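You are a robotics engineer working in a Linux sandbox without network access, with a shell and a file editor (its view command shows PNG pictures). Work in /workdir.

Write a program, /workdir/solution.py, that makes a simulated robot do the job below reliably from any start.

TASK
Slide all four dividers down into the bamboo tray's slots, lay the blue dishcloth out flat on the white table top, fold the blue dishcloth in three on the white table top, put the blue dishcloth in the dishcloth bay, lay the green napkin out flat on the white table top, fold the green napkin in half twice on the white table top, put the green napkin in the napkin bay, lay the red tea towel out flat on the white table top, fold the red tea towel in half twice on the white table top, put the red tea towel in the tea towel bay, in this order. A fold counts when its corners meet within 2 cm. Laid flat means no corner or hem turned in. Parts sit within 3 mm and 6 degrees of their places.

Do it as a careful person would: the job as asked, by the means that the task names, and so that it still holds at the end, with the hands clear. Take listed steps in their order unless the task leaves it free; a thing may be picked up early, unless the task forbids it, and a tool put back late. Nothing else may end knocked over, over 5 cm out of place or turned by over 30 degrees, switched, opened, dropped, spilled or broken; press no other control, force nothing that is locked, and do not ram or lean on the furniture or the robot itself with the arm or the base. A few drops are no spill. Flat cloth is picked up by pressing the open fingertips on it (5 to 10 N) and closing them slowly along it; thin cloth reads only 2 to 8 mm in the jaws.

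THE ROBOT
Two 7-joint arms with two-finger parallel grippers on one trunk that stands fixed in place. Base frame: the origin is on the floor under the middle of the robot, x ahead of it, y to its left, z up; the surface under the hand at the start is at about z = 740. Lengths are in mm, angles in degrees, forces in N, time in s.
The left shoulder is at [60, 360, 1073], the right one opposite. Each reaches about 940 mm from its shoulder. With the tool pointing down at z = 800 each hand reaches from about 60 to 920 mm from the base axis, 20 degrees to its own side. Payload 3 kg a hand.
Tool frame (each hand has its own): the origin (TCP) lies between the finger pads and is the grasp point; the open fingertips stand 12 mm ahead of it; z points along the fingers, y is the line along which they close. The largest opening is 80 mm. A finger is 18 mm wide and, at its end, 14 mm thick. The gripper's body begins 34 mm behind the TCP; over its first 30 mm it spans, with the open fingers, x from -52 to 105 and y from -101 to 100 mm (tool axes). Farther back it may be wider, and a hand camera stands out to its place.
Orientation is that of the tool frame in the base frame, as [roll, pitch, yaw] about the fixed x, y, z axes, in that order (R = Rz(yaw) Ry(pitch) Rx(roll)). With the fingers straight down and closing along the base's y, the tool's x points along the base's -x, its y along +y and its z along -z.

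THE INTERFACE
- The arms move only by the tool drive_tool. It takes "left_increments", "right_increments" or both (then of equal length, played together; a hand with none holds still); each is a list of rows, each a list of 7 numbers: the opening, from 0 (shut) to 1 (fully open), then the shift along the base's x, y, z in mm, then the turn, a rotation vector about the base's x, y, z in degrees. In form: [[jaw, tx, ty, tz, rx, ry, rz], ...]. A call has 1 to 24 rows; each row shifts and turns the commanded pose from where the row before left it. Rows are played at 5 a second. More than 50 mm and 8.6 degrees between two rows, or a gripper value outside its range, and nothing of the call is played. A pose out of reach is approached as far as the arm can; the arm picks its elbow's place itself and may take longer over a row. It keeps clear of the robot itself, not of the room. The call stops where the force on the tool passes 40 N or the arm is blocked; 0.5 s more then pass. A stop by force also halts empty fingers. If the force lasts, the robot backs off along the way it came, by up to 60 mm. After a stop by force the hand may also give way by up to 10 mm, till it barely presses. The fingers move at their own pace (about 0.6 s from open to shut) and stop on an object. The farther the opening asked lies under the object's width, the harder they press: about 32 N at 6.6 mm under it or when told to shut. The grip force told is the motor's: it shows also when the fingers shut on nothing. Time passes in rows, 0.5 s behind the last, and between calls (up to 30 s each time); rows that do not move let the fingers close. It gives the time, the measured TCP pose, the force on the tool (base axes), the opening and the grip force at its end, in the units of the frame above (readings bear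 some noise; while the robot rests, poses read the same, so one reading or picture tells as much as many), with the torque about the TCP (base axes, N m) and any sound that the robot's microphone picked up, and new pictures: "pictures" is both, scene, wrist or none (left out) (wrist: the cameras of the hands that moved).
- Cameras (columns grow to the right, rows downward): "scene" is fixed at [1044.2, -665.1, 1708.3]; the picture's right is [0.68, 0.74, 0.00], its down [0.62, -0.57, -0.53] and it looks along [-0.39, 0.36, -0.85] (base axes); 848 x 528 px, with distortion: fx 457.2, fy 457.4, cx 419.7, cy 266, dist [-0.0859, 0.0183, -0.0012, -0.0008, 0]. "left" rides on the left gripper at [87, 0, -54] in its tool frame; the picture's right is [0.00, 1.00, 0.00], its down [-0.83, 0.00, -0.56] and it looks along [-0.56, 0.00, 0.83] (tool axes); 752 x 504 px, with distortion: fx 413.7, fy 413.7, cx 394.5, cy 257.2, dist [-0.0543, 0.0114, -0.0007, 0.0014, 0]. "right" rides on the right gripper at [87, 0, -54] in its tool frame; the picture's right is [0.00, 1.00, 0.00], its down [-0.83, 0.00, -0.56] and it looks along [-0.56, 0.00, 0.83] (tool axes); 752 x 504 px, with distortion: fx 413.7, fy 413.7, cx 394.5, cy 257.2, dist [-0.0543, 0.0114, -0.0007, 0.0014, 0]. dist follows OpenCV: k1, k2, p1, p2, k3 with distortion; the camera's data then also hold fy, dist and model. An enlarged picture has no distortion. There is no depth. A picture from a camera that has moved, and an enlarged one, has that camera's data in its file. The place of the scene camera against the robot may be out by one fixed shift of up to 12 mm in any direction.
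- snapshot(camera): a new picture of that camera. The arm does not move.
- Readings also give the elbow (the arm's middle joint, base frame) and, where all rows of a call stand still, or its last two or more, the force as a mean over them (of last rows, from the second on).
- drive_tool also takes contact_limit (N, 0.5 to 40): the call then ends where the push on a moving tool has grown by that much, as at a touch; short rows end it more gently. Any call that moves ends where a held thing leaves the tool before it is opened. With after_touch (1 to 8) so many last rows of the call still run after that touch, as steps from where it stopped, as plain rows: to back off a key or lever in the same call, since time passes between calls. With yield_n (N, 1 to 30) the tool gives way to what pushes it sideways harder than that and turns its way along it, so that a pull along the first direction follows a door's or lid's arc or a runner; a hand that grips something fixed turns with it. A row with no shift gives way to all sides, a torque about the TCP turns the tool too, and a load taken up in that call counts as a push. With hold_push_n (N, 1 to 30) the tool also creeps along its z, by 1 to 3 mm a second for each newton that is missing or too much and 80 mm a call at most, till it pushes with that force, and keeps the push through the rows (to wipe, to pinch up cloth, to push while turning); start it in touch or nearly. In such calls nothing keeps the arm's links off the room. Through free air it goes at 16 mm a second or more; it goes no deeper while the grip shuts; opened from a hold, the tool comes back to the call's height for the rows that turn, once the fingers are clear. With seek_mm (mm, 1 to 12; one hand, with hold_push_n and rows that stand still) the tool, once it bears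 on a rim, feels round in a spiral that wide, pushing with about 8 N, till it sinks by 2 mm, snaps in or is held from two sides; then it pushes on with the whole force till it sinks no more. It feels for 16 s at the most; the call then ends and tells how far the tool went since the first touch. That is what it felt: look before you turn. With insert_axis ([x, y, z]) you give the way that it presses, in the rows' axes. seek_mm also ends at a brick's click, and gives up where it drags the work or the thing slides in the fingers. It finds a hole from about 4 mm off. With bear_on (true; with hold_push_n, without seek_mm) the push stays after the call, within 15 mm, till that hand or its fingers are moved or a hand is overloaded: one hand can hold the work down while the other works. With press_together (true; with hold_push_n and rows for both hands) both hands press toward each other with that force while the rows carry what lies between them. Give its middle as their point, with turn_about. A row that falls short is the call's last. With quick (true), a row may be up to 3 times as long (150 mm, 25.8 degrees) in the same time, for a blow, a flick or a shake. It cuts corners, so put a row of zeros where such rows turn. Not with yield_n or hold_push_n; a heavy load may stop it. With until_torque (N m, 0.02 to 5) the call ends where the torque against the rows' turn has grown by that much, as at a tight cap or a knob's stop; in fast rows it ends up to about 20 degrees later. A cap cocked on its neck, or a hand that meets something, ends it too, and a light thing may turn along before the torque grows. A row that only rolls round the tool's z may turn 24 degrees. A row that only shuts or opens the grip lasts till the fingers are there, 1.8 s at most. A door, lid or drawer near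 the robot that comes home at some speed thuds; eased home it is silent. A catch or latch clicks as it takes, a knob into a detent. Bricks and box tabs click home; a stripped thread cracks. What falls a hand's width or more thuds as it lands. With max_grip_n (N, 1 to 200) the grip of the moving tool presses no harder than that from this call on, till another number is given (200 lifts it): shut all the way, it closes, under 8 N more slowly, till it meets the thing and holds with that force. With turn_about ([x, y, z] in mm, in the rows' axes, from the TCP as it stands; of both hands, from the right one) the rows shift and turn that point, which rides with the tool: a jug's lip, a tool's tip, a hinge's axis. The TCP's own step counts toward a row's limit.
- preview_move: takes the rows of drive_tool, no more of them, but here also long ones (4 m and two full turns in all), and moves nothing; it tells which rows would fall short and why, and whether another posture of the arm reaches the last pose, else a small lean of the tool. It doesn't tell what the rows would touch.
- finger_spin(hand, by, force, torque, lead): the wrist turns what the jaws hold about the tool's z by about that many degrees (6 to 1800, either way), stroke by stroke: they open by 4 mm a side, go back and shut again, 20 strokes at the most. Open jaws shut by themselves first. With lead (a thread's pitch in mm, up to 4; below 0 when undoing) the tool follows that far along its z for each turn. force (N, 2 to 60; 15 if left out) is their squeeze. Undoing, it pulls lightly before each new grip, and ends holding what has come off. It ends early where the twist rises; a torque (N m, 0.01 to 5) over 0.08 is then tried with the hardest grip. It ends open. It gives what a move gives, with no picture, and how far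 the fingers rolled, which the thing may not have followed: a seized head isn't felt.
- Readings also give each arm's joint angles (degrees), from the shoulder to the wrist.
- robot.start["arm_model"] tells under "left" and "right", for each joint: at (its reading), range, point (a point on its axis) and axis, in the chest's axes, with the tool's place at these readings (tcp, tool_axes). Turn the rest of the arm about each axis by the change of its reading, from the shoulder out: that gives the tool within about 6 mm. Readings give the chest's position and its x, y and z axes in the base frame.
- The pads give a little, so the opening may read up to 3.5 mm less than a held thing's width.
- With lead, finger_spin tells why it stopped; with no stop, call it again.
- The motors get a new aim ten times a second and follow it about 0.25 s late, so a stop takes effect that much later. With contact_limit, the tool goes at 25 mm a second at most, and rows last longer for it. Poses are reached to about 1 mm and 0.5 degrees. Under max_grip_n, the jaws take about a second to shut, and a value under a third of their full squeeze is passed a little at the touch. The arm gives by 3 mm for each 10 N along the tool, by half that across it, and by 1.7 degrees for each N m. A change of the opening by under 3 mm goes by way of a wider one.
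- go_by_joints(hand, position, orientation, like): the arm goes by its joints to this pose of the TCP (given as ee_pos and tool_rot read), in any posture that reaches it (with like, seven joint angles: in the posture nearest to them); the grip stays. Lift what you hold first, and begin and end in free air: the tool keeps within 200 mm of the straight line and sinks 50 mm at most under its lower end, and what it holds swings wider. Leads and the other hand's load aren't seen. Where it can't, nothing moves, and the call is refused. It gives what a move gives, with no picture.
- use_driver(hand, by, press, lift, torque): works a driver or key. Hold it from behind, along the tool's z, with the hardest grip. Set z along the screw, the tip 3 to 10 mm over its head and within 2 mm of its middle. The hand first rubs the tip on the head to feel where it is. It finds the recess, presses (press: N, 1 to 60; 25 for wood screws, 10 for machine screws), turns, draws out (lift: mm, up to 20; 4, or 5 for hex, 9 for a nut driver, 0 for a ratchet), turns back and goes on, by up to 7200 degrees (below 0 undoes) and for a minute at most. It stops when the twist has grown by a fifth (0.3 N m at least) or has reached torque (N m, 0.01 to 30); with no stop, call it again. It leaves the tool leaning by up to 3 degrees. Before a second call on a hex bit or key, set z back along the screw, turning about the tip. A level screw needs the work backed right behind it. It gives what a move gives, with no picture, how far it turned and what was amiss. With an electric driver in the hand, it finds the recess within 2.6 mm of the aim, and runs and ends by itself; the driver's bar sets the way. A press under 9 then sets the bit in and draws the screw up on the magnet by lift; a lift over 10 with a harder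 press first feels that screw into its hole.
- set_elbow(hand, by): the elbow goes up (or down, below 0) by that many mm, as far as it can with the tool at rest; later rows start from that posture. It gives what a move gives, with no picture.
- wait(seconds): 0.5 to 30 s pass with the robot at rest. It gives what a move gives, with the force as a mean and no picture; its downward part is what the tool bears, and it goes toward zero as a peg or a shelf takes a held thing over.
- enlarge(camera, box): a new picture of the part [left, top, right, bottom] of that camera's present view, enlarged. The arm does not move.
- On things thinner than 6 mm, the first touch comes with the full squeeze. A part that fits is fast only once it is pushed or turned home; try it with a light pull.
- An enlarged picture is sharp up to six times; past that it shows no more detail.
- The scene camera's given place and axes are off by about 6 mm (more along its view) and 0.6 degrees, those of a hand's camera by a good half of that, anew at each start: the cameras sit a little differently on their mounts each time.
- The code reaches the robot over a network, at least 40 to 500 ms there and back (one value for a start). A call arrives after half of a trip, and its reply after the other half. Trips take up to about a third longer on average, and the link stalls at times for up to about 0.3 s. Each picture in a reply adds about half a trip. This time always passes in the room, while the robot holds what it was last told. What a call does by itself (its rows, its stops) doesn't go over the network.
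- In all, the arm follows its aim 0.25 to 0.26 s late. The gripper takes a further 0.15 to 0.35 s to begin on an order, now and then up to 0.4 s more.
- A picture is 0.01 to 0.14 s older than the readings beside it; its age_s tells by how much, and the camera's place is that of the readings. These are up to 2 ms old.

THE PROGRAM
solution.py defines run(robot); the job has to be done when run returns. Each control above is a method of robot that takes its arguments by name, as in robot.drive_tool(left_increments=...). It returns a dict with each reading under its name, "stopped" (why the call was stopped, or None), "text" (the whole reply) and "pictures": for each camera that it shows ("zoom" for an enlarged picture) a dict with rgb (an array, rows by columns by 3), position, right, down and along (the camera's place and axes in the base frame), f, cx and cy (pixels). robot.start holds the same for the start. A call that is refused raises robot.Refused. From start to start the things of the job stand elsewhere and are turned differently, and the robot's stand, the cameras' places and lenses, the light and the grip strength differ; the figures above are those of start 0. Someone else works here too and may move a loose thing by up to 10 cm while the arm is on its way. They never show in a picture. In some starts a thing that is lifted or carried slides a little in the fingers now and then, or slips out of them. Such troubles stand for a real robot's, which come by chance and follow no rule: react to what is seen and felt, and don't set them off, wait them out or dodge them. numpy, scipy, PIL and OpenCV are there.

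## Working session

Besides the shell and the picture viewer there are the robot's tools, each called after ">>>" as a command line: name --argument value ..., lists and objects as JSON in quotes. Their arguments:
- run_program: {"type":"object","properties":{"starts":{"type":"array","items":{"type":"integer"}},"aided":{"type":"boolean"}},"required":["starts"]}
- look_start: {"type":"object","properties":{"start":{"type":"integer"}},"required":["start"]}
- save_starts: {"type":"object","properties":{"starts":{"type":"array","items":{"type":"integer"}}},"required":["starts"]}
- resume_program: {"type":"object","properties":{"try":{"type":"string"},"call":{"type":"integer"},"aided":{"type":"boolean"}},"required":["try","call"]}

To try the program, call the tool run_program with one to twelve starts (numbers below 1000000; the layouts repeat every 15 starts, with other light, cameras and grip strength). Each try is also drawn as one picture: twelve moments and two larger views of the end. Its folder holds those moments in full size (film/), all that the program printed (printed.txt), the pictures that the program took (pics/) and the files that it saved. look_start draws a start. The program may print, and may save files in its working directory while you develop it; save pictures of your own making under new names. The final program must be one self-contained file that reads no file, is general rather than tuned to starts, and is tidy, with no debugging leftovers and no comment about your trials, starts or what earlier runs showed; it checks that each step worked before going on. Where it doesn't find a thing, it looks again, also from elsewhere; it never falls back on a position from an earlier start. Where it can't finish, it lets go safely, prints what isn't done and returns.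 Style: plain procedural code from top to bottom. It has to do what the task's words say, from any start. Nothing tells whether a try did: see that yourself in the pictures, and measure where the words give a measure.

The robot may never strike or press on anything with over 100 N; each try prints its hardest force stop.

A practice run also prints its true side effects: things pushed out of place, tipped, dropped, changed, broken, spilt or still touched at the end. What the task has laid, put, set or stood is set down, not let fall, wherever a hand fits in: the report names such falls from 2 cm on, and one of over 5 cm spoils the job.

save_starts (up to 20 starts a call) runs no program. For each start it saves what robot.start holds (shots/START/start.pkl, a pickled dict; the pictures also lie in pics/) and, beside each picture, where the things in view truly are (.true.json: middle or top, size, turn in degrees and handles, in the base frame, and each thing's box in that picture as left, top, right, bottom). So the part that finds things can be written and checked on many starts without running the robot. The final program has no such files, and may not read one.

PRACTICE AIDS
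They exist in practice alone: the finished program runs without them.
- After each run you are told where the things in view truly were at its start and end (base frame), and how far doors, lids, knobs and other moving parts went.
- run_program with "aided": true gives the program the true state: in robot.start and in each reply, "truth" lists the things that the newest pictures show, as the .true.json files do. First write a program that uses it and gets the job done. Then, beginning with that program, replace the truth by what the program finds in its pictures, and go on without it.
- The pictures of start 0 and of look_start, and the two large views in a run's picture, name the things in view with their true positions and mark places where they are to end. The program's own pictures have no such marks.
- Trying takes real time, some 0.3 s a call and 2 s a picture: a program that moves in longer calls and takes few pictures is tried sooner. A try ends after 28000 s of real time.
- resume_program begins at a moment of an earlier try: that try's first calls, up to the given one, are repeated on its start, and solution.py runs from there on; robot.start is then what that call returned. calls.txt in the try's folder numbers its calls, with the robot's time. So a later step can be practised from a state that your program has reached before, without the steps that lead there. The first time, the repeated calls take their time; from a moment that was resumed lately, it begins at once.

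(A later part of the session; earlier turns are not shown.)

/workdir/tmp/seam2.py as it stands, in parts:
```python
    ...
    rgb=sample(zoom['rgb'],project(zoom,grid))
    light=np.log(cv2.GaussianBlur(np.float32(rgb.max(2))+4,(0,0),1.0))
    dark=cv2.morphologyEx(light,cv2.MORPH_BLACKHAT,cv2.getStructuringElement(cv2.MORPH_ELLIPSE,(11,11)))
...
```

View /workdir/tmp/m_green.png

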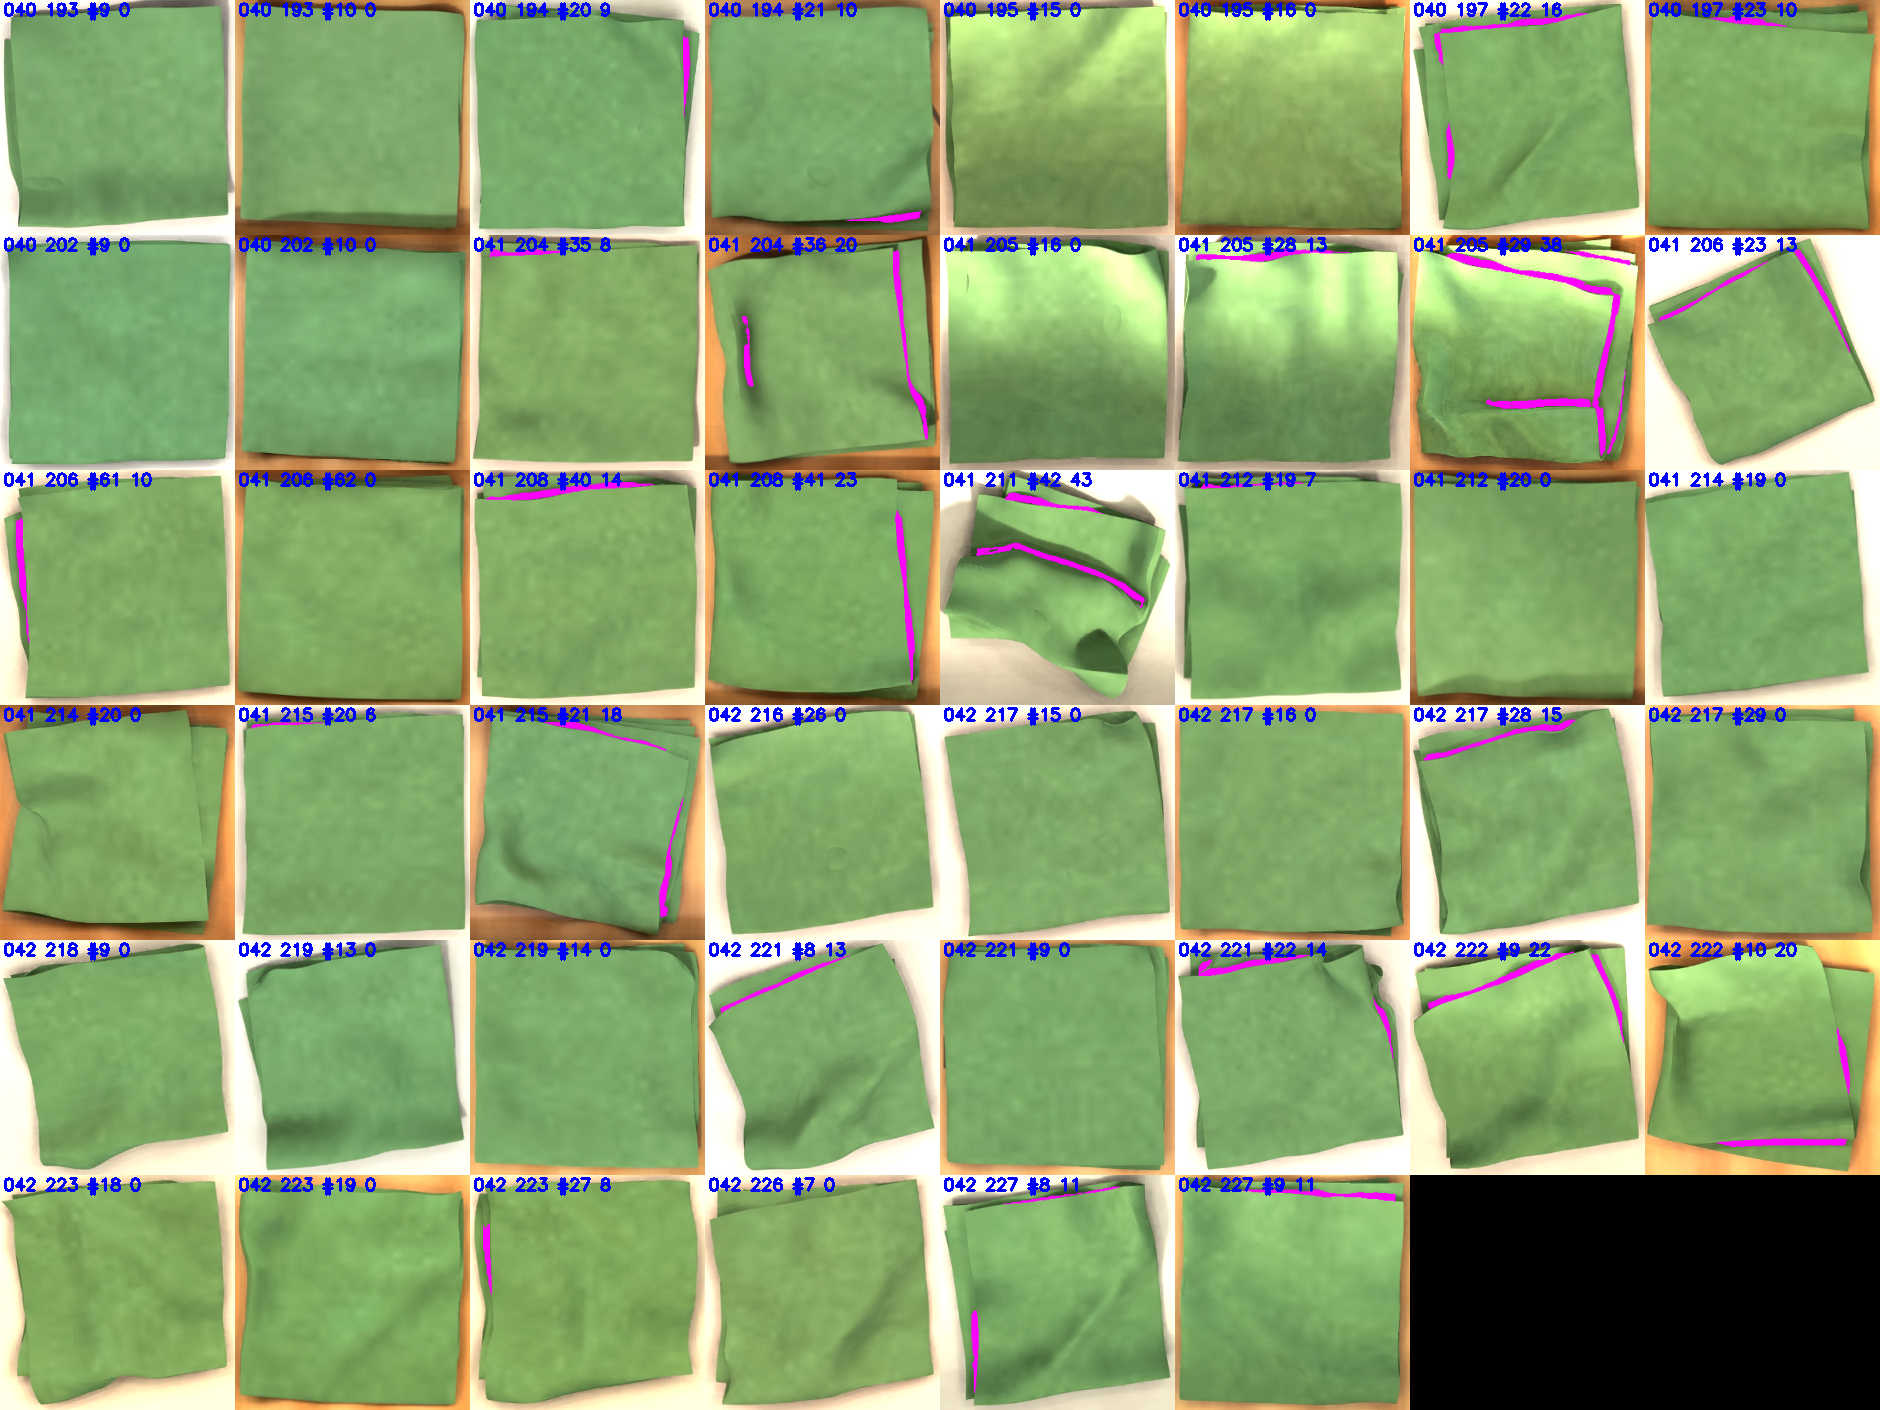

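View /workdir/tmp/m_red.png

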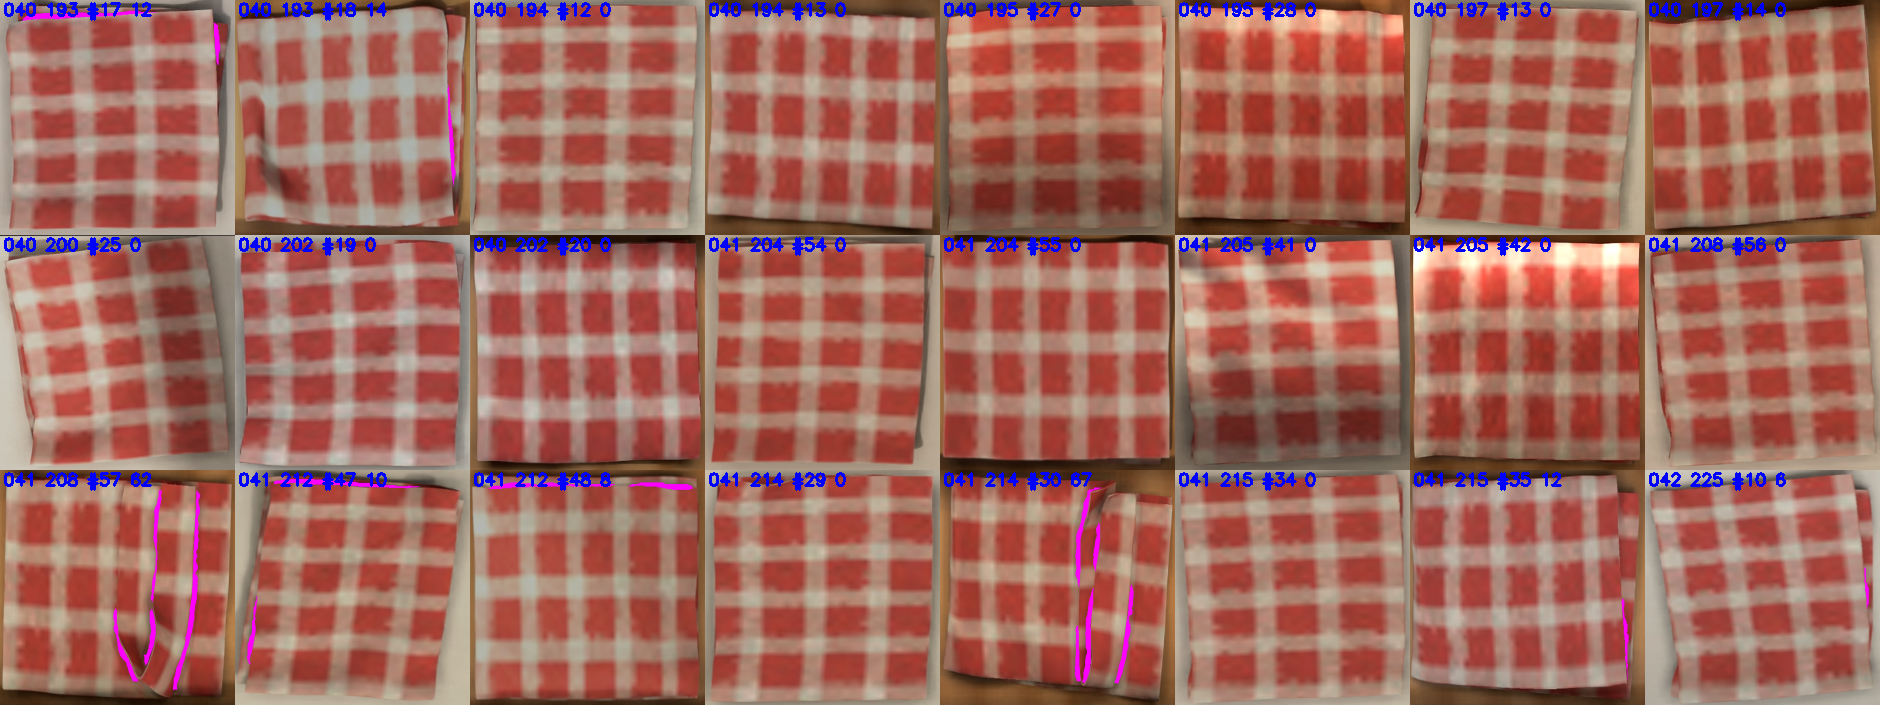

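```bash
cd /workdir && sed -n '282,288p' runs/042_start221/calls.log | cut -c1-520; sed -i 's/(11,11)/(7,7)/; s/(0,0),1.0)/(0,0),0.8)/' tmp/seam2.py; python3 tmp/seam2.py green 0.04 35; python3 tmp/seam2.py red 0.04 35; python3 - <<'EOF'
import cv2,numpy as np
cv2.imwrite('tmp/m.png',cv2.resize(np.vstack([cv2.imread('tmp/m_green.png'),cv2.imread('tmp/m_red.png')]),None,fx=0.8,fy=0.8,interpolation=cv2.INTER_AREA))
EOF
grep -n -i "divider\|dump" runs/042_start223/notes.txt | head; grep -n "def dump_dividers" -A22 dev.py; cat src/d_dividers.py
```

```text
282 real 1627 sim 737.2 drive_tool rows 11 {'hold_push_n': 3} | r [723.2, 52.9, 759.0] [178.3, 0.6, -82.0] f [0.32, -0.19, 1.82] w 1.9 j [35, 72, -7, 49, 9, 61, -70] || stops so far: 3, the hardest at 40 N
283 real 1629 sim None enlarge rows 0 {'camera': 'right', 'box': [130, 150, 660, 504]}
284 real 1657 sim 743.3 drive_tool rows 24 {} | r [728.4, -257.2, 804.3] [-180.0, 0.1, -178.2] f [0.0, 0.7, 0.4] w 1.9 j [32, 47, -26, 95, 27, 44, -9] || stops so far: 3, the hardest at 40 N
285 real 1673 sim 746.2 drive_tool rows 14 {} | r [731.7, -379.9, 798.3] [179.6, 0.8, -180.0] f [-2.1, 1.7, 3.0] w 1.9 j [21, 46, -25, 97, 28, 42, -18] || stops so far: 4, the hardest at 45 N / stopped in row 10 (right hand): the force on the tool passed its limit at 45 N (the readings are from after the stop); the commande
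286 real 1676 sim None enlarge rows 0 {'camera': 'right', 'box': [130, 150, 660, 504]}
287 real 1682 sim 748.0 drive_tool rows 7 {} | r [732.1, -383.0, 798.4] [179.9, 0.6, 179.8] f [0.4, 0.0, 1.4] w 23.4 j [21, 47, -25, 97, 28, 42, -18] || stops so far: 5, the hardest at 45 N / stopped in row 3 (right hand): the force on the tool passed its limit at 40 N (the readings are from after the stop); the commanded
288 real 1684 sim 749.2 drive_tool rows 1 {} | r [731.9, -383.1, 798.2] [179.9, 0.5, 179.8] f [-0.22, 0.14, 0.1] w 39.5 j [21, 47, -25, 97, 28, 42, -18] || stops so far: 5, the hardest at 45 N
46
24
68:def dump_dividers(ns):
69-    """Practice only: get the dividers out of the work area by the true state."""
70-    st, go, way, tool, at = ns['state'], ns['go'], ns['way'], ns['tool'], ns['at']
71-    y = st['tray'][1]
72-    for rep in range(7):
73-        ns['look']('right', (640, y + 330), 480, 90)
74-        ds = [d for d in things(st['robot'].truth, 'tray divider') if d['centre'][1] > y + 200 and d['centre'][2] > 700]
75-        if not ds: break
76-        for d in sorted(ds, key=lambda d: d['centre'][0]):
77-            p = at(d['centre'], max(d['centre'][2] + 10, 754)); a = d['yaw'] % 180
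78-            lean = next((l for l in range(0, 40, 2) if ns['reach_margin']('right', p, tool(a, l, a - 90)) > 0), 40)
79-            R = tool(a, lean, a - 90)
80-            go(way('right', p - 70 * R[:, 2], R, 36 if d['centre'][2] > 755 else 56, speed=600), way('right', p - 50 * R[:, 2], rows=2), way('right', p, speed=150), way('right', jaw=0))
81-            if st['reply']['stopped'] or ns['opening']('right') < 5:
82-                go(way('right', jaw=50), way('right', p + [0, 0, 100])); break
83-            go(way('right', p + [-20, 0, 100], speed=300), way('right', [560 + 10 * ds.index(d), y - 200, 880], tool(0), speed=600), way('right', jaw=70))
84-def bin_cloth(ns, name, to=None):
85-    st, go, way, at = ns['state'], ns['go'], ns['way'], ns['at']
86-    t = things(st['robot'].start['truth'], name)[0]; p = at(t['centre'], 760)
87-    h = 'left' if to is not None else 'right'
88-    if h == 'right' and ns['reach_margin'](h, p, ns['DOWN']) < -30:
89-        bin_cloth(ns, name, np.array([620., 0, 0])); p = np.array([620., 0, 760])
90-    yaw = ns['tool'](-90 * ns['SIDE'][h])


# ---------------------------------------------------------------- putting the dividers in

GRIP_HEIGHT = 36.0
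CARRY_HEIGHT = TABLE + TRAY_RIM + GRIP_HEIGHT + 22


def survey():
    """Find the table's edge and the tray, and learn how the right camera sits on its mount."""
    views, pose = [], None
    for target, tilt in (((700, -480), 24), ((620, -300), 0), ((620, -650), 0)):
        if pose is None:
            views.append(look("right", target, 500, 0, park("left"), tilts=(tilt,)))
            state["edge"] = table_edge(views)
            pose = None if state["edge"] is None else search_tray(views)
    if pose is None:
        return False
    for least in (30, 30, 20, 12):
        views = [look("right", pose[:2] + [20, 0], 420, 170),
                 look("right", pose[:2] + [0, 20], 420, 90),
                 look("right", pose[:2] + [-80, 170], 420, 90),
                 look("right", pose[:2] + [-80, -150], 420, 90),
                 look("right", pose[:2] + [-100, 20], 300, 50, tilts=(34,)),
                 look("right", pose[:2] + [-110, 0], 380, 0, tilts=(20,))]
        pose = next(p for p in (search_tray(views[1:2]), search_tray(views), pose) if p is not None)
        pose = fit_outline(views[1:2], TRAY, pose, (16, 6))[0]
        pose, points, mount = fit_outline(views, TRAY, pose, (14, 8, 4, 2), calibrate=True)
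        views = [remounted(v, mount) for v in views]
        if all(len(fit_outline([v], TRAY, pose, (2,), free=[])[1]) > least for v in views):
            break
    else:
        return False
    state["mount"]["right"] = mount
    state["edge"] = table_edge(views) or state["edge"]
    state["tray"] = pose
    labels = [placed(pose, [[(side * x + dx, y, TRAY_FLOOR) for y in range(-44, 45, 2)]
                            for x, _ in BAYS.values() for dx in (-5, 0, 5)]) for side in (1, -1)]
    lettering = [np.abs(np.diff(sample(views[1]["logs"], project(views[1], p))[..., 0], 2)).mean() for p in labels]
    state["way round"] = 1 if lettering[0] > lettering[1] else -1
    note("calibrated", pose, len(points), mount, lettering, state["edge"])
    return True


def locate_tray():
    """Measure the tray's pose anew; gives the picture, or None where the tray isn't found."""
    for height, yaw in ((420, 90), (480, 150), (500, 30)):
        view = look("right", state["tray"][:2] + [0, 20], height, yaw)
        pose, points, _ = fit_outline([view], tray_shape(), state["tray"], (10, 4, 2))
        if not tray_is_pinned(points):
            pose = search_tray([view])
            if pose is None:
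                continue
            pose, points, _ = fit_outline([view], tray_shape(), pose, (24, 10, 4, 2))
        if tray_is_pinned(points):
            state["tray"] = pose
            note("tray", pose[[0, 1, 3]], len(points))
            return view
    return None


def slot_place(n, tray=None):
    return placed(state["tray"] if tray is None else tray, [slot_offset(n), 0, 0])


def holds(hand, width):
    return abs(opening(hand) - width) < 4


def let_go_of_wood(hand="right", gap=28):
    go(way(hand, jaw=gap), way(hand, at(aim(hand)[0], max(aim(hand)[0][2], CARRY_HEIGHT) + 10), speed=200))


def slide_tray(goal):
    """Slide the tray over the table to a pose, by the seated divider that is best in reach."""
    def ease(n):
        ends = [slot_place(n, pose) + (TRAY_RIM + 30) * UP for pose in (state["tray"], goal)]
        return min(0, *[reach_margin("right", p, DOWN) for p in ends]) - abs(slot_offset(n)) / 50

    n = max(state["filled"], key=ease)
    grip, R = slot_place(n) + (TRAY_RIM - 3) * UP, tool(state["tray"][3] + 90)
    go(way("right", at(grip, CARRY_HEIGHT), R, 28, speed=450))
    if not go(way("right", grip + 22 * UP), way("right", grip, speed=60))["stopped"]:
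        go(way("right", jaw=0))
        if holds("right", DIVIDER_THICKNESS):
            go(way("right", at(slot_place(n, goal), grip[2]), tool(goal[3] + 90), speed=110))
            state["tray"] = goal.copy()
    let_go_of_wood()


def finger_room(p, R, gap, others):
    """How far the open fingers stay from the tray and from the other dividers."""
    points = [(x, side * (gap / 2 + y), z) for x in (-9, 9) for side in (-1, 1)
              for y, z in ((0, 12), (7, 12), (14, 12), (7, 4), (14, 4), (14, -4), (19, -11), (24, -18), (12, -18), (30, -28))]
    things = [(tray_shape(), state["tray"])] + [(DIVIDER, other) for other in others]
    return min(distance_to(shape, pose, p + np.array(points) @ R.T).min() for shape, pose in things)


def free_spot(views, others):
    """The pose in which a divider could stand clear of everything, where both hands reach it."""
    box = (state["edge"] + 15, 800, state["tray"][1] + 100, state["tray"][1] + 700)
    grid = plane_grid(box, TABLE + 20, 5.0)
    free = (table_map(views, box, TABLE, 5.0, lambda logs: is_table(logs) | is_walnut(logs, 55)) > 0.4) & ~inside_tray(grid, 5)
    for other in others:
        free &= distance_to(DIVIDER, other, grid) > 3
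    room = 5 * ndimage.distance_transform_edt(np.pad(ndimage.binary_closing(free, iterations=1), 1))[1:-1, 1:-1]
    far = np.maximum(np.linalg.norm(grid[..., :2] + [0, 55] - SHOULDER["left"][:2], axis=-1) - 740, 0)
    best = (-np.inf, None)
    for yaw in range(60, 121, 3):
        line = np.zeros((61, 61), bool)
        line[tuple(np.int32(np.outer(heading(yaw)[:2], np.arange(-30, 31)) + 30.5))] = True
        score = np.minimum(ndimage.minimum_filter(room, footprint=line, mode="constant"), 55) - far / 3 - abs(yaw - 90) / 8
        if score.max() > best[0]:
            best = (score.max(), np.r_[grid.reshape(-1, 3)[score.argmax()], yaw, 0, 0])
    return best[1]


def stand_divider_down(hand, spot, R):
    """Stand the held divider on the table with the fingers over this spot, pressed level, and let go."""
    height = max(aim(hand)[0][2], CARRY_HEIGHT + 20)
    go(way(hand, at(aim(hand)[0], height), speed=120), way(hand, at(spot, height), R, speed=200))
    if opening(hand) > 8:
        go(way(hand, at(spot, TABLE + 75), speed=120))
        go(way(hand, at(spot, TABLE + FINGERTIP + 1), speed=25), contact_limit=8)
    let_go_of_wood(hand, max(opening(hand) + 12, 24))


def fetch_divider(pose):
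    """Draw a divider that stands beyond upright reach nearer, with the hand leaning out to it."""
    yaw = pose[3] % 180
    choices = [(lean, along) for lean in range(0, 23, 2) for along in sorted(range(-120, 121, 20), key=abs)]
    choices.sort(key=lambda c: c[0] + abs(c[1]) / 12)
    margins = [reach_margin("right", placed(pose, [along, 0, 13]), tool(yaw, lean, yaw - 90)) for lean, along in choices]
    lean, along = choices[int(np.argmax(np.minimum(margins, 1)))]
    grip, R = placed(pose, [along, 0, 13]), tool(yaw, lean, yaw - 90)
    note("fetch", pose[[0, 1, 3]], lean, along)
    go(way("right", grip - 80 * R[:, 2] - 15 * heading(yaw - 90), R, 44, speed=450))
    if not go(way("right", grip - 25 * R[:, 2]), way("right", grip, speed=100))["stopped"]:
        go(way("right", jaw=0))
        if holds("right", DIVIDER_THICKNESS):
            nearer = grip + [min(720 - pose[0], -60), 10, 1]
            go(way("right", grip + [-25, 0, 2], speed=80), way("right", nearer, tool(yaw), speed=120))
            go(way("right", nearer - 10 * UP, speed=25), contact_limit=4)
    let_go_of_wood(gap=36)


def pick_divider(pose):
    """Measure a standing divider from right above, and lift it by its middle. Gives its pose, or None."""
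    view = look("right", pose, 390, pose[3] % 180)
    near = standing_dividers([view], (pose[0] - 150, pose[0] + 150, pose[1] - 250, pose[1] + 250))
    near.sort(key=lambda p: distance_to(DIVIDER, p, pose[:3]))
    if not near or np.linalg.norm(near[0][:2] - pose[:2]) > 40:
        return None
    pose, points, _ = fit_outline([view], DIVIDER, near[0], (3, 2))
    note("pick", pose[[0, 1, 3]], len(points), (points[:, 1] > 5).sum(), (points[:, 1] < -5).sum(), (points[:, 0] > 149).sum(), (points[:, 0] < -149).sum())
    if min((points[:, 1] > 5).sum(), (points[:, 1] < -5).sum()) < 5 or (np.abs(points[:, 0]) > 149).sum() < 3:
        return None
    grip, R = at(pose, TABLE + GRIP_HEIGHT), tool(pose[3] % 180)
    gap = next((gap for gap in (34, 28, 23) if finger_room(grip, R, gap, near[1:]) > 5), 19)
    go(way("right", grip + 100 * UP, R, 60, speed=450), pictures="wrist")
    again, points, _ = fit_outline([view_of("right")], DIVIDER, pose, (10, 4))
    if len(points) < 12 or (np.abs(own_axes(pose, again[:3]))[:2] > [18, 6]).any():
        note("   again", again - pose, len(points))
        return None
    go(way("right", grip + 22 * UP, jaw=gap), way("right", rows=1))
    if not go(way("right", grip + 12 * UP), way("right", grip, speed=60))["stopped"]:
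        go(way("right", jaw=0))
        if holds("right", DIVIDER_THICKNESS):
            state["off middle"] = (position("right") - pose[:3]) @ heading(pose[3] % 180)
            state["grip height"] = position("right")[2] - TABLE
            room = min([distance_to(DIVIDER, other, spine(pose)).min() for other in near[1:]], default=100)
            inward = np.clip(state["edge"] + 75 - spine(pose)[:, 0].min(), 0, max(room - 30, 0))
            pose[0] += inward
            go(way("right", grip + [inward, 0, 1], speed=120), way("right", at(pose, CARRY_HEIGHT), speed=150))
            return pose
    let_go_of_wood(gap=gap)
    return None


def insert_divider(n, failures):
    """Slide the held divider into slot n; after failures it begins a little to one side. Gives whether it is seated.

    It is rolled and tipped so that one lower corner dips between the ribs, shifted along itself till that end meets
    the wall, levelled, shifted across till it meets the ribs, and then stood upright and pushed down."""
    yaw = state["tray"][3]
    across, along = heading(yaw), heading(yaw + 90)
    upright = tool(yaw + 90)
    low_edge = upright.T @ (-6 * across - state["grip height"] * UP)
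    middle, seat = slot_place(n) + state["off middle"] * along, TABLE + TRAY_FLOOR + state["grip height"]

    def rolled(edge, roll=22, tip=0.0, **pace):
        R = turn(across, -tip) @ tool(yaw + 90, roll, yaw)
        return way("right", edge - R @ low_edge, R, **pace)

    def held():
        return holds("right", DIVIDER_THICKNESS)

    shift, back = ((-0.5, 2.7), (-2.5, 2.0), (1.0, 4.0), (-1.0, 0.5))[failures % 4]
    before = middle + shift * across - back * along + (TRAY_RIM + 1.2) * UP
    beyond = before + 6 * along
    if held():
        go(way("right", at(middle, CARRY_HEIGHT), upright, speed=220), rolled(before + 12 * UP, tip=2), rolled(before, tip=2, rows=3),
           rolled(before, tip=2), rolled(beyond, tip=2, rows=4), rolled(beyond - 5 * UP, rows=3))
    if not held():
        return False
    note("   dipped", position("right")[2] - seat, state["reply"]["right_force"], state["reply"]["right_torque"])
    go(rolled(beyond - 5 * UP, rows=3), rolled(beyond - 5 * UP - along - (shift + 10) * across, rows=6), hold_push_n=3)
    note("   across", position("right")[2] - seat, state["reply"]["right_force"], state["reply"]["right_torque"])
    edge = aim("right")[0] + aim("right")[1] @ low_edge
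    go(*[rolled(edge - 3 * share * across, 22 * (1 - share)) for share in np.linspace(0, 1, 8)[1:]], hold_push_n=3)
    note("   upright", position("right")[2] - seat, state["reply"]["right_force"], state["reply"]["right_torque"])
    line = aim("right")[0] + 0.7 * across
    if held():
        go(way("right", at(line, min(line[2], seat + 32)), upright, speed=15), way("right", rows=3), contact_limit=8)
    note("   entered", position("right")[2] - seat, state["reply"]["right_force"], state["reply"]["right_torque"])
    if held() and abs(state["reply"]["right_torque"] @ across) < 0.25 + 0.04 * failures:
        go(way("right", at(line, seat - 6), speed=25), contact_limit=8)
    note("insert", n, failures, position("right")[2] - seat, state["reply"]["right_torque"], opening("right"))
    if not held() or position("right")[2] > seat + 4:
        return False
    go(way("right", at(middle, seat), speed=25))
    let_go_of_wood()
    return True


def turn_divider_over(spot):
    """Pass a divider that the right hand holds flat to the left one, which stands it on its edge."""
    giving, taking = tool(180, 45, 90), tool(0, 45, -90)
    p = np.array([700.0, state["tray"][1] + TRAY_WIDTH + 70, 880.0])
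    grip = p + [-110, 0, 0] + 6 * giving[:, 2] - 10 * taking[:, 2]
    go(way("right", at(p, 900), tool(135), speed=200), both(way("right", p, giving), way("left", grip - 130 * taking[:, 2], taking, 64)))
    if holds("right", DIVIDER_HEIGHT):
        go(way("left", grip, speed=100))
        go(way("left", jaw=0))
    note("handover", opening("left"), opening("right"), state["reply"]["left_force"])
    if holds("left", DIVIDER_THICKNESS):
        go(way("right", jaw=75), way("right", p - 80 * giving[:, 2], speed=150), way("right", p + [-60, -230, 130], tool(110), speed=400))
        go(way("left", R=tool(0)))
        stand_divider_down("left", spot[:3] + (110 - state["off middle"]) * heading(spot[3]), tool(spot[3] - 180))
    else:
        go(way("left", jaw=70), way("left", grip - 130 * taking[:, 2]), park("left"))
        stand_divider_down("right", spot[:3] - state["off middle"] * heading(spot[3]), tool(spot[3]))
    go(way("left", at(aim("left")[0], 950), jaw=80, speed=400), park("left"))


def shift_stray(pose, height, standing):
    """Press on a divider that the fingers can't take, and draw it into reach, or toward the side with more room."""
    def room(p):
        return min(distance_to(shape, place, at(p, TABLE + 40)) for shape, place in
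                   [(tray_shape()[3:] or tray_shape(), state["tray"])] + [(DIVIDER, other) for other in standing])

    top, yaw = pose[:3] + height / 2 * UP, pose[3] % 180
    beyond = -reach_margin("right", top + 40 * UP, DOWN)
    if beyond < 10:
        shift, R = max((side * 28 * heading(yaw + 90) for side in (1, -1)), key=lambda s: room(top + 0.6 * s)), tool(yaw)
    elif inside_tray(top) and state["filled"] and state["tray"][0] > state["edge"] + 150:
        slide_tray(state["tray"] - [min(beyond + 30, state["tray"][0] - state["edge"] - 110), 0, 0, 0, 0, 0])
        return True
    else:
        behind = state["tray"][1] + TRAY_WIDTH / 2 + 25 - spine(pose)[:, 1].min()
        shift = np.array([0, behind + 10, 0]) if behind > 15 and not inside_tray(top) else np.array([-beyond - 50, 0, 0])
        top = top + 40 * (shift[1] > 0) * heading(yaw)
        R = reaching("right", top + np.maximum(shift, 0) + 20 * UP, tool(180))
    go(way("right", top - 80 * R[:, 2], R, 0, speed=450), way("right", top - (FINGERTIP + 15) * R[:, 2], speed=120))
    go(way("right", rows=10), hold_push_n=5)
    go(way("right", aim("right")[0] + shift, speed=max(np.linalg.norm(shift) / 4, 30)), hold_push_n=5)
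    go(way("right", aim("right")[0] - 90 * R[:, 2]))
    return True


def rescue_divider(views, standing):
    """Find a divider that lies or leans somewhere, and stand it on the table. Gives whether one was moved."""
    y = state["tray"][1]
    views = views + [look("right", (x, y + 40), 430, 90) for x in (500, 640, 800)]
    for shape in DIVIDER_SHAPES:
        strays = stray_dividers(views, shape, (250, 1100, y - 260, y + 700), standing)
        note("strays", np.round(strays, 1).tolist())
        if strays:
            break
    else:
        return False
    pose, yaw = strays[0], strays[0][3] % 180
    close = [look("right", pose[:3] + side * heading(yaw + 90), 380, yaw) for side in (120, 0)]
    box = (pose[0] - 180, pose[0] + 180, pose[1] - 220, pose[1] + 220)
    guesses = [pose, pose + [0, 0, 0, 0, 0, 90]] + stray_dividers(close, shape, box, standing)[:1]
    strays = best_dividers(close + views, shape, guesses, (8, 4, 2), ANYHOW, 0.5, standing)
    note("closer", np.round(strays, 1).tolist())
    if not strays:
        return False
    pose, yaw = strays[0], strays[0][3] % 180
    axis = axes_of(pose)[:, 0] * -np.sign(axes_of(pose)[:, 0] @ heading(yaw))
    sine, cosine = np.abs(heading(pose[5])[1::-1])
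    width, height = 12 * cosine + 41 * sine, 41 * cosine + 12 * sine
    flat, choices = width > height, []
    R = tool(yaw, np.clip(-math.degrees(math.asin(axis[2])), -10, 16) * (width > height), yaw)
    for along in range(-15, 91, 15) if flat else range(-75, 76, 15):
        p = pose[:3] + along * axis + (height / 2 - 6) * UP
        p[2] = max(p[2], TABLE + FINGERTIP + 1.5 + TRAY_FLOOR * inside_tray(p, 35))
        for play in (22, 15, 9):
            room = min(finger_room(p, R, width + play, standing), play / 2, reach_margin("right", p, R) + 15)
            choices.append((room - abs(along - 55 * flat) / 30, room, along, width + play, p))
    _, room, along, gap, grip = max(choices, key=lambda c: c[0])
    note("rescue", flat, room, along, gap, grip)
    if room < 1:
        return shift_stray(pose, height, standing)
    spot = free_spot(views, standing)
    note("spot", spot)
    go(way("right", grip + 70 * UP, R, gap, speed=450), way("right", grip + 30 * UP))
    go(way("right", grip, speed=25), contact_limit=10)
    go(way("right", jaw=0))
    state["off middle"] = along
    note("gripped", opening("right"), position("right") - grip)
    if opening("right") > 8:
        go(way("right", at(grip, max(grip[2] + 40, CARRY_HEIGHT) + 45), speed=100))
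    if holds("right", DIVIDER_HEIGHT):
        turn_divider_over(spot)
    elif opening("right") > 8:
        stand_divider_down("right", spot[:3] - along * heading(spot[3]), tool(spot[3]))
    else:
        let_go_of_wood()
    return True


def put_in_dividers():
    """Fill the four slots, nearest first; the tray is drawn nearer for a slot beyond reach."""
    filled, waiting, doubt, fruitless, failures = state["filled"], [], False, 0, 0
    for _ in range(60):
        if len(filled) == 4 or fruitless == 3:
            break
        if not waiting:
            y = state["tray"][1] + TRAY_WIDTH / 2 + 210
            views = [look("right", (x + 50 * fruitless, y), 430, 90 - 25 * fruitless, tilts=(12, 24, 34)) for x in (540, 760)]
            waiting = standing_dividers(views, (0, 1100, y - 320, y + 420), 1.6 if doubt else 0.8)
            note("loose", np.round(waiting, 1)[:, [0, 1, 3]].tolist() if waiting else [])
            doubt = False
            if len(waiting) + len(filled) < 4 and locate_tray() is not None and rescue_divider(views, waiting):
                waiting, fruitless = [], 0
                continue
            fruitless = 0 if waiting else fruitless + 1
            if not waiting:
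                continue
        waiting.sort(key=lambda p: reach_margin("right", p[:3], DOWN) - 130 * (spine(p)[:, 0].min() < state["edge"] + 40))
        pose = waiting.pop()
        if reach_margin("right", at(pose, TABLE + GRIP_HEIGHT + 100), DOWN) < 8:
            fetch_divider(pose)
            waiting = []
            continue
        n = min((k for k in range(4) if k not in filled), key=lambda k: slot_place(k)[0])
        short = next(d for d in range(0, 600, 5) if reach_margin("right", at(slot_place(n), CARRY_HEIGHT) - [d, 0, 0], DOWN) > -3)
        if short and filled and locate_tray() is not None:
            slide_tray(state["tray"] - [short + 10, 0, 0, 0, 0, 0])
        if locate_tray() is None:
            break
        pose = pick_divider(pose)
        if pose is not None and insert_divider(n, failures):
            filled.append(n)
            failures = 0
            continue
        waiting, doubt, failures = [], pose is None, failures + (pose is not None)
        if holds("right", DIVIDER_THICKNESS):
            stand_divider_down("right", pose, tool(pose[3] % 180))
        else:
            go(way("right", at(aim("right")[0], CARRY_HEIGHT + 60)))
    return len(filled) == 4


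def put_tray_back():
    for _ in range(3):
        if not state["filled"] or locate_tray() is None or (np.abs(state["tray"] - state["home"])[ON_TABLE] < [8, 8, 3]).all():
            break
        slide_tray(state["home"])


def calibrate_left_camera():
    """Learn how the left camera sits on its mount, from the tray, whose pose is known."""
    x, y = state["tray"][0], max(state["tray"][1] + 380, -80)
    go(way("right", [330, -620, 1100], tool(60), speed=450))
    views = []
    for eye, yaw, tilt in (((x - 130, y, 1060), -90, 34), ((x - 250, y - 40, 1100), -50, 34), ((x - 110, y + 20, 1150), -110, 28)):
        go(way("left", *camera_pose(eye, yaw, tilt), 80, speed=450), pictures="wrist")
        views.append(view_of("left"))
    _, points, mount = fit_outline(views, tray_shape(), state["tray"], (14, 8, 4, 2), [], True)
    if len(points) > 150 and np.abs(mount[:3]).max() < 11:
        state["mount"]["left"] = mount
    note("left", len(points), mount)
```

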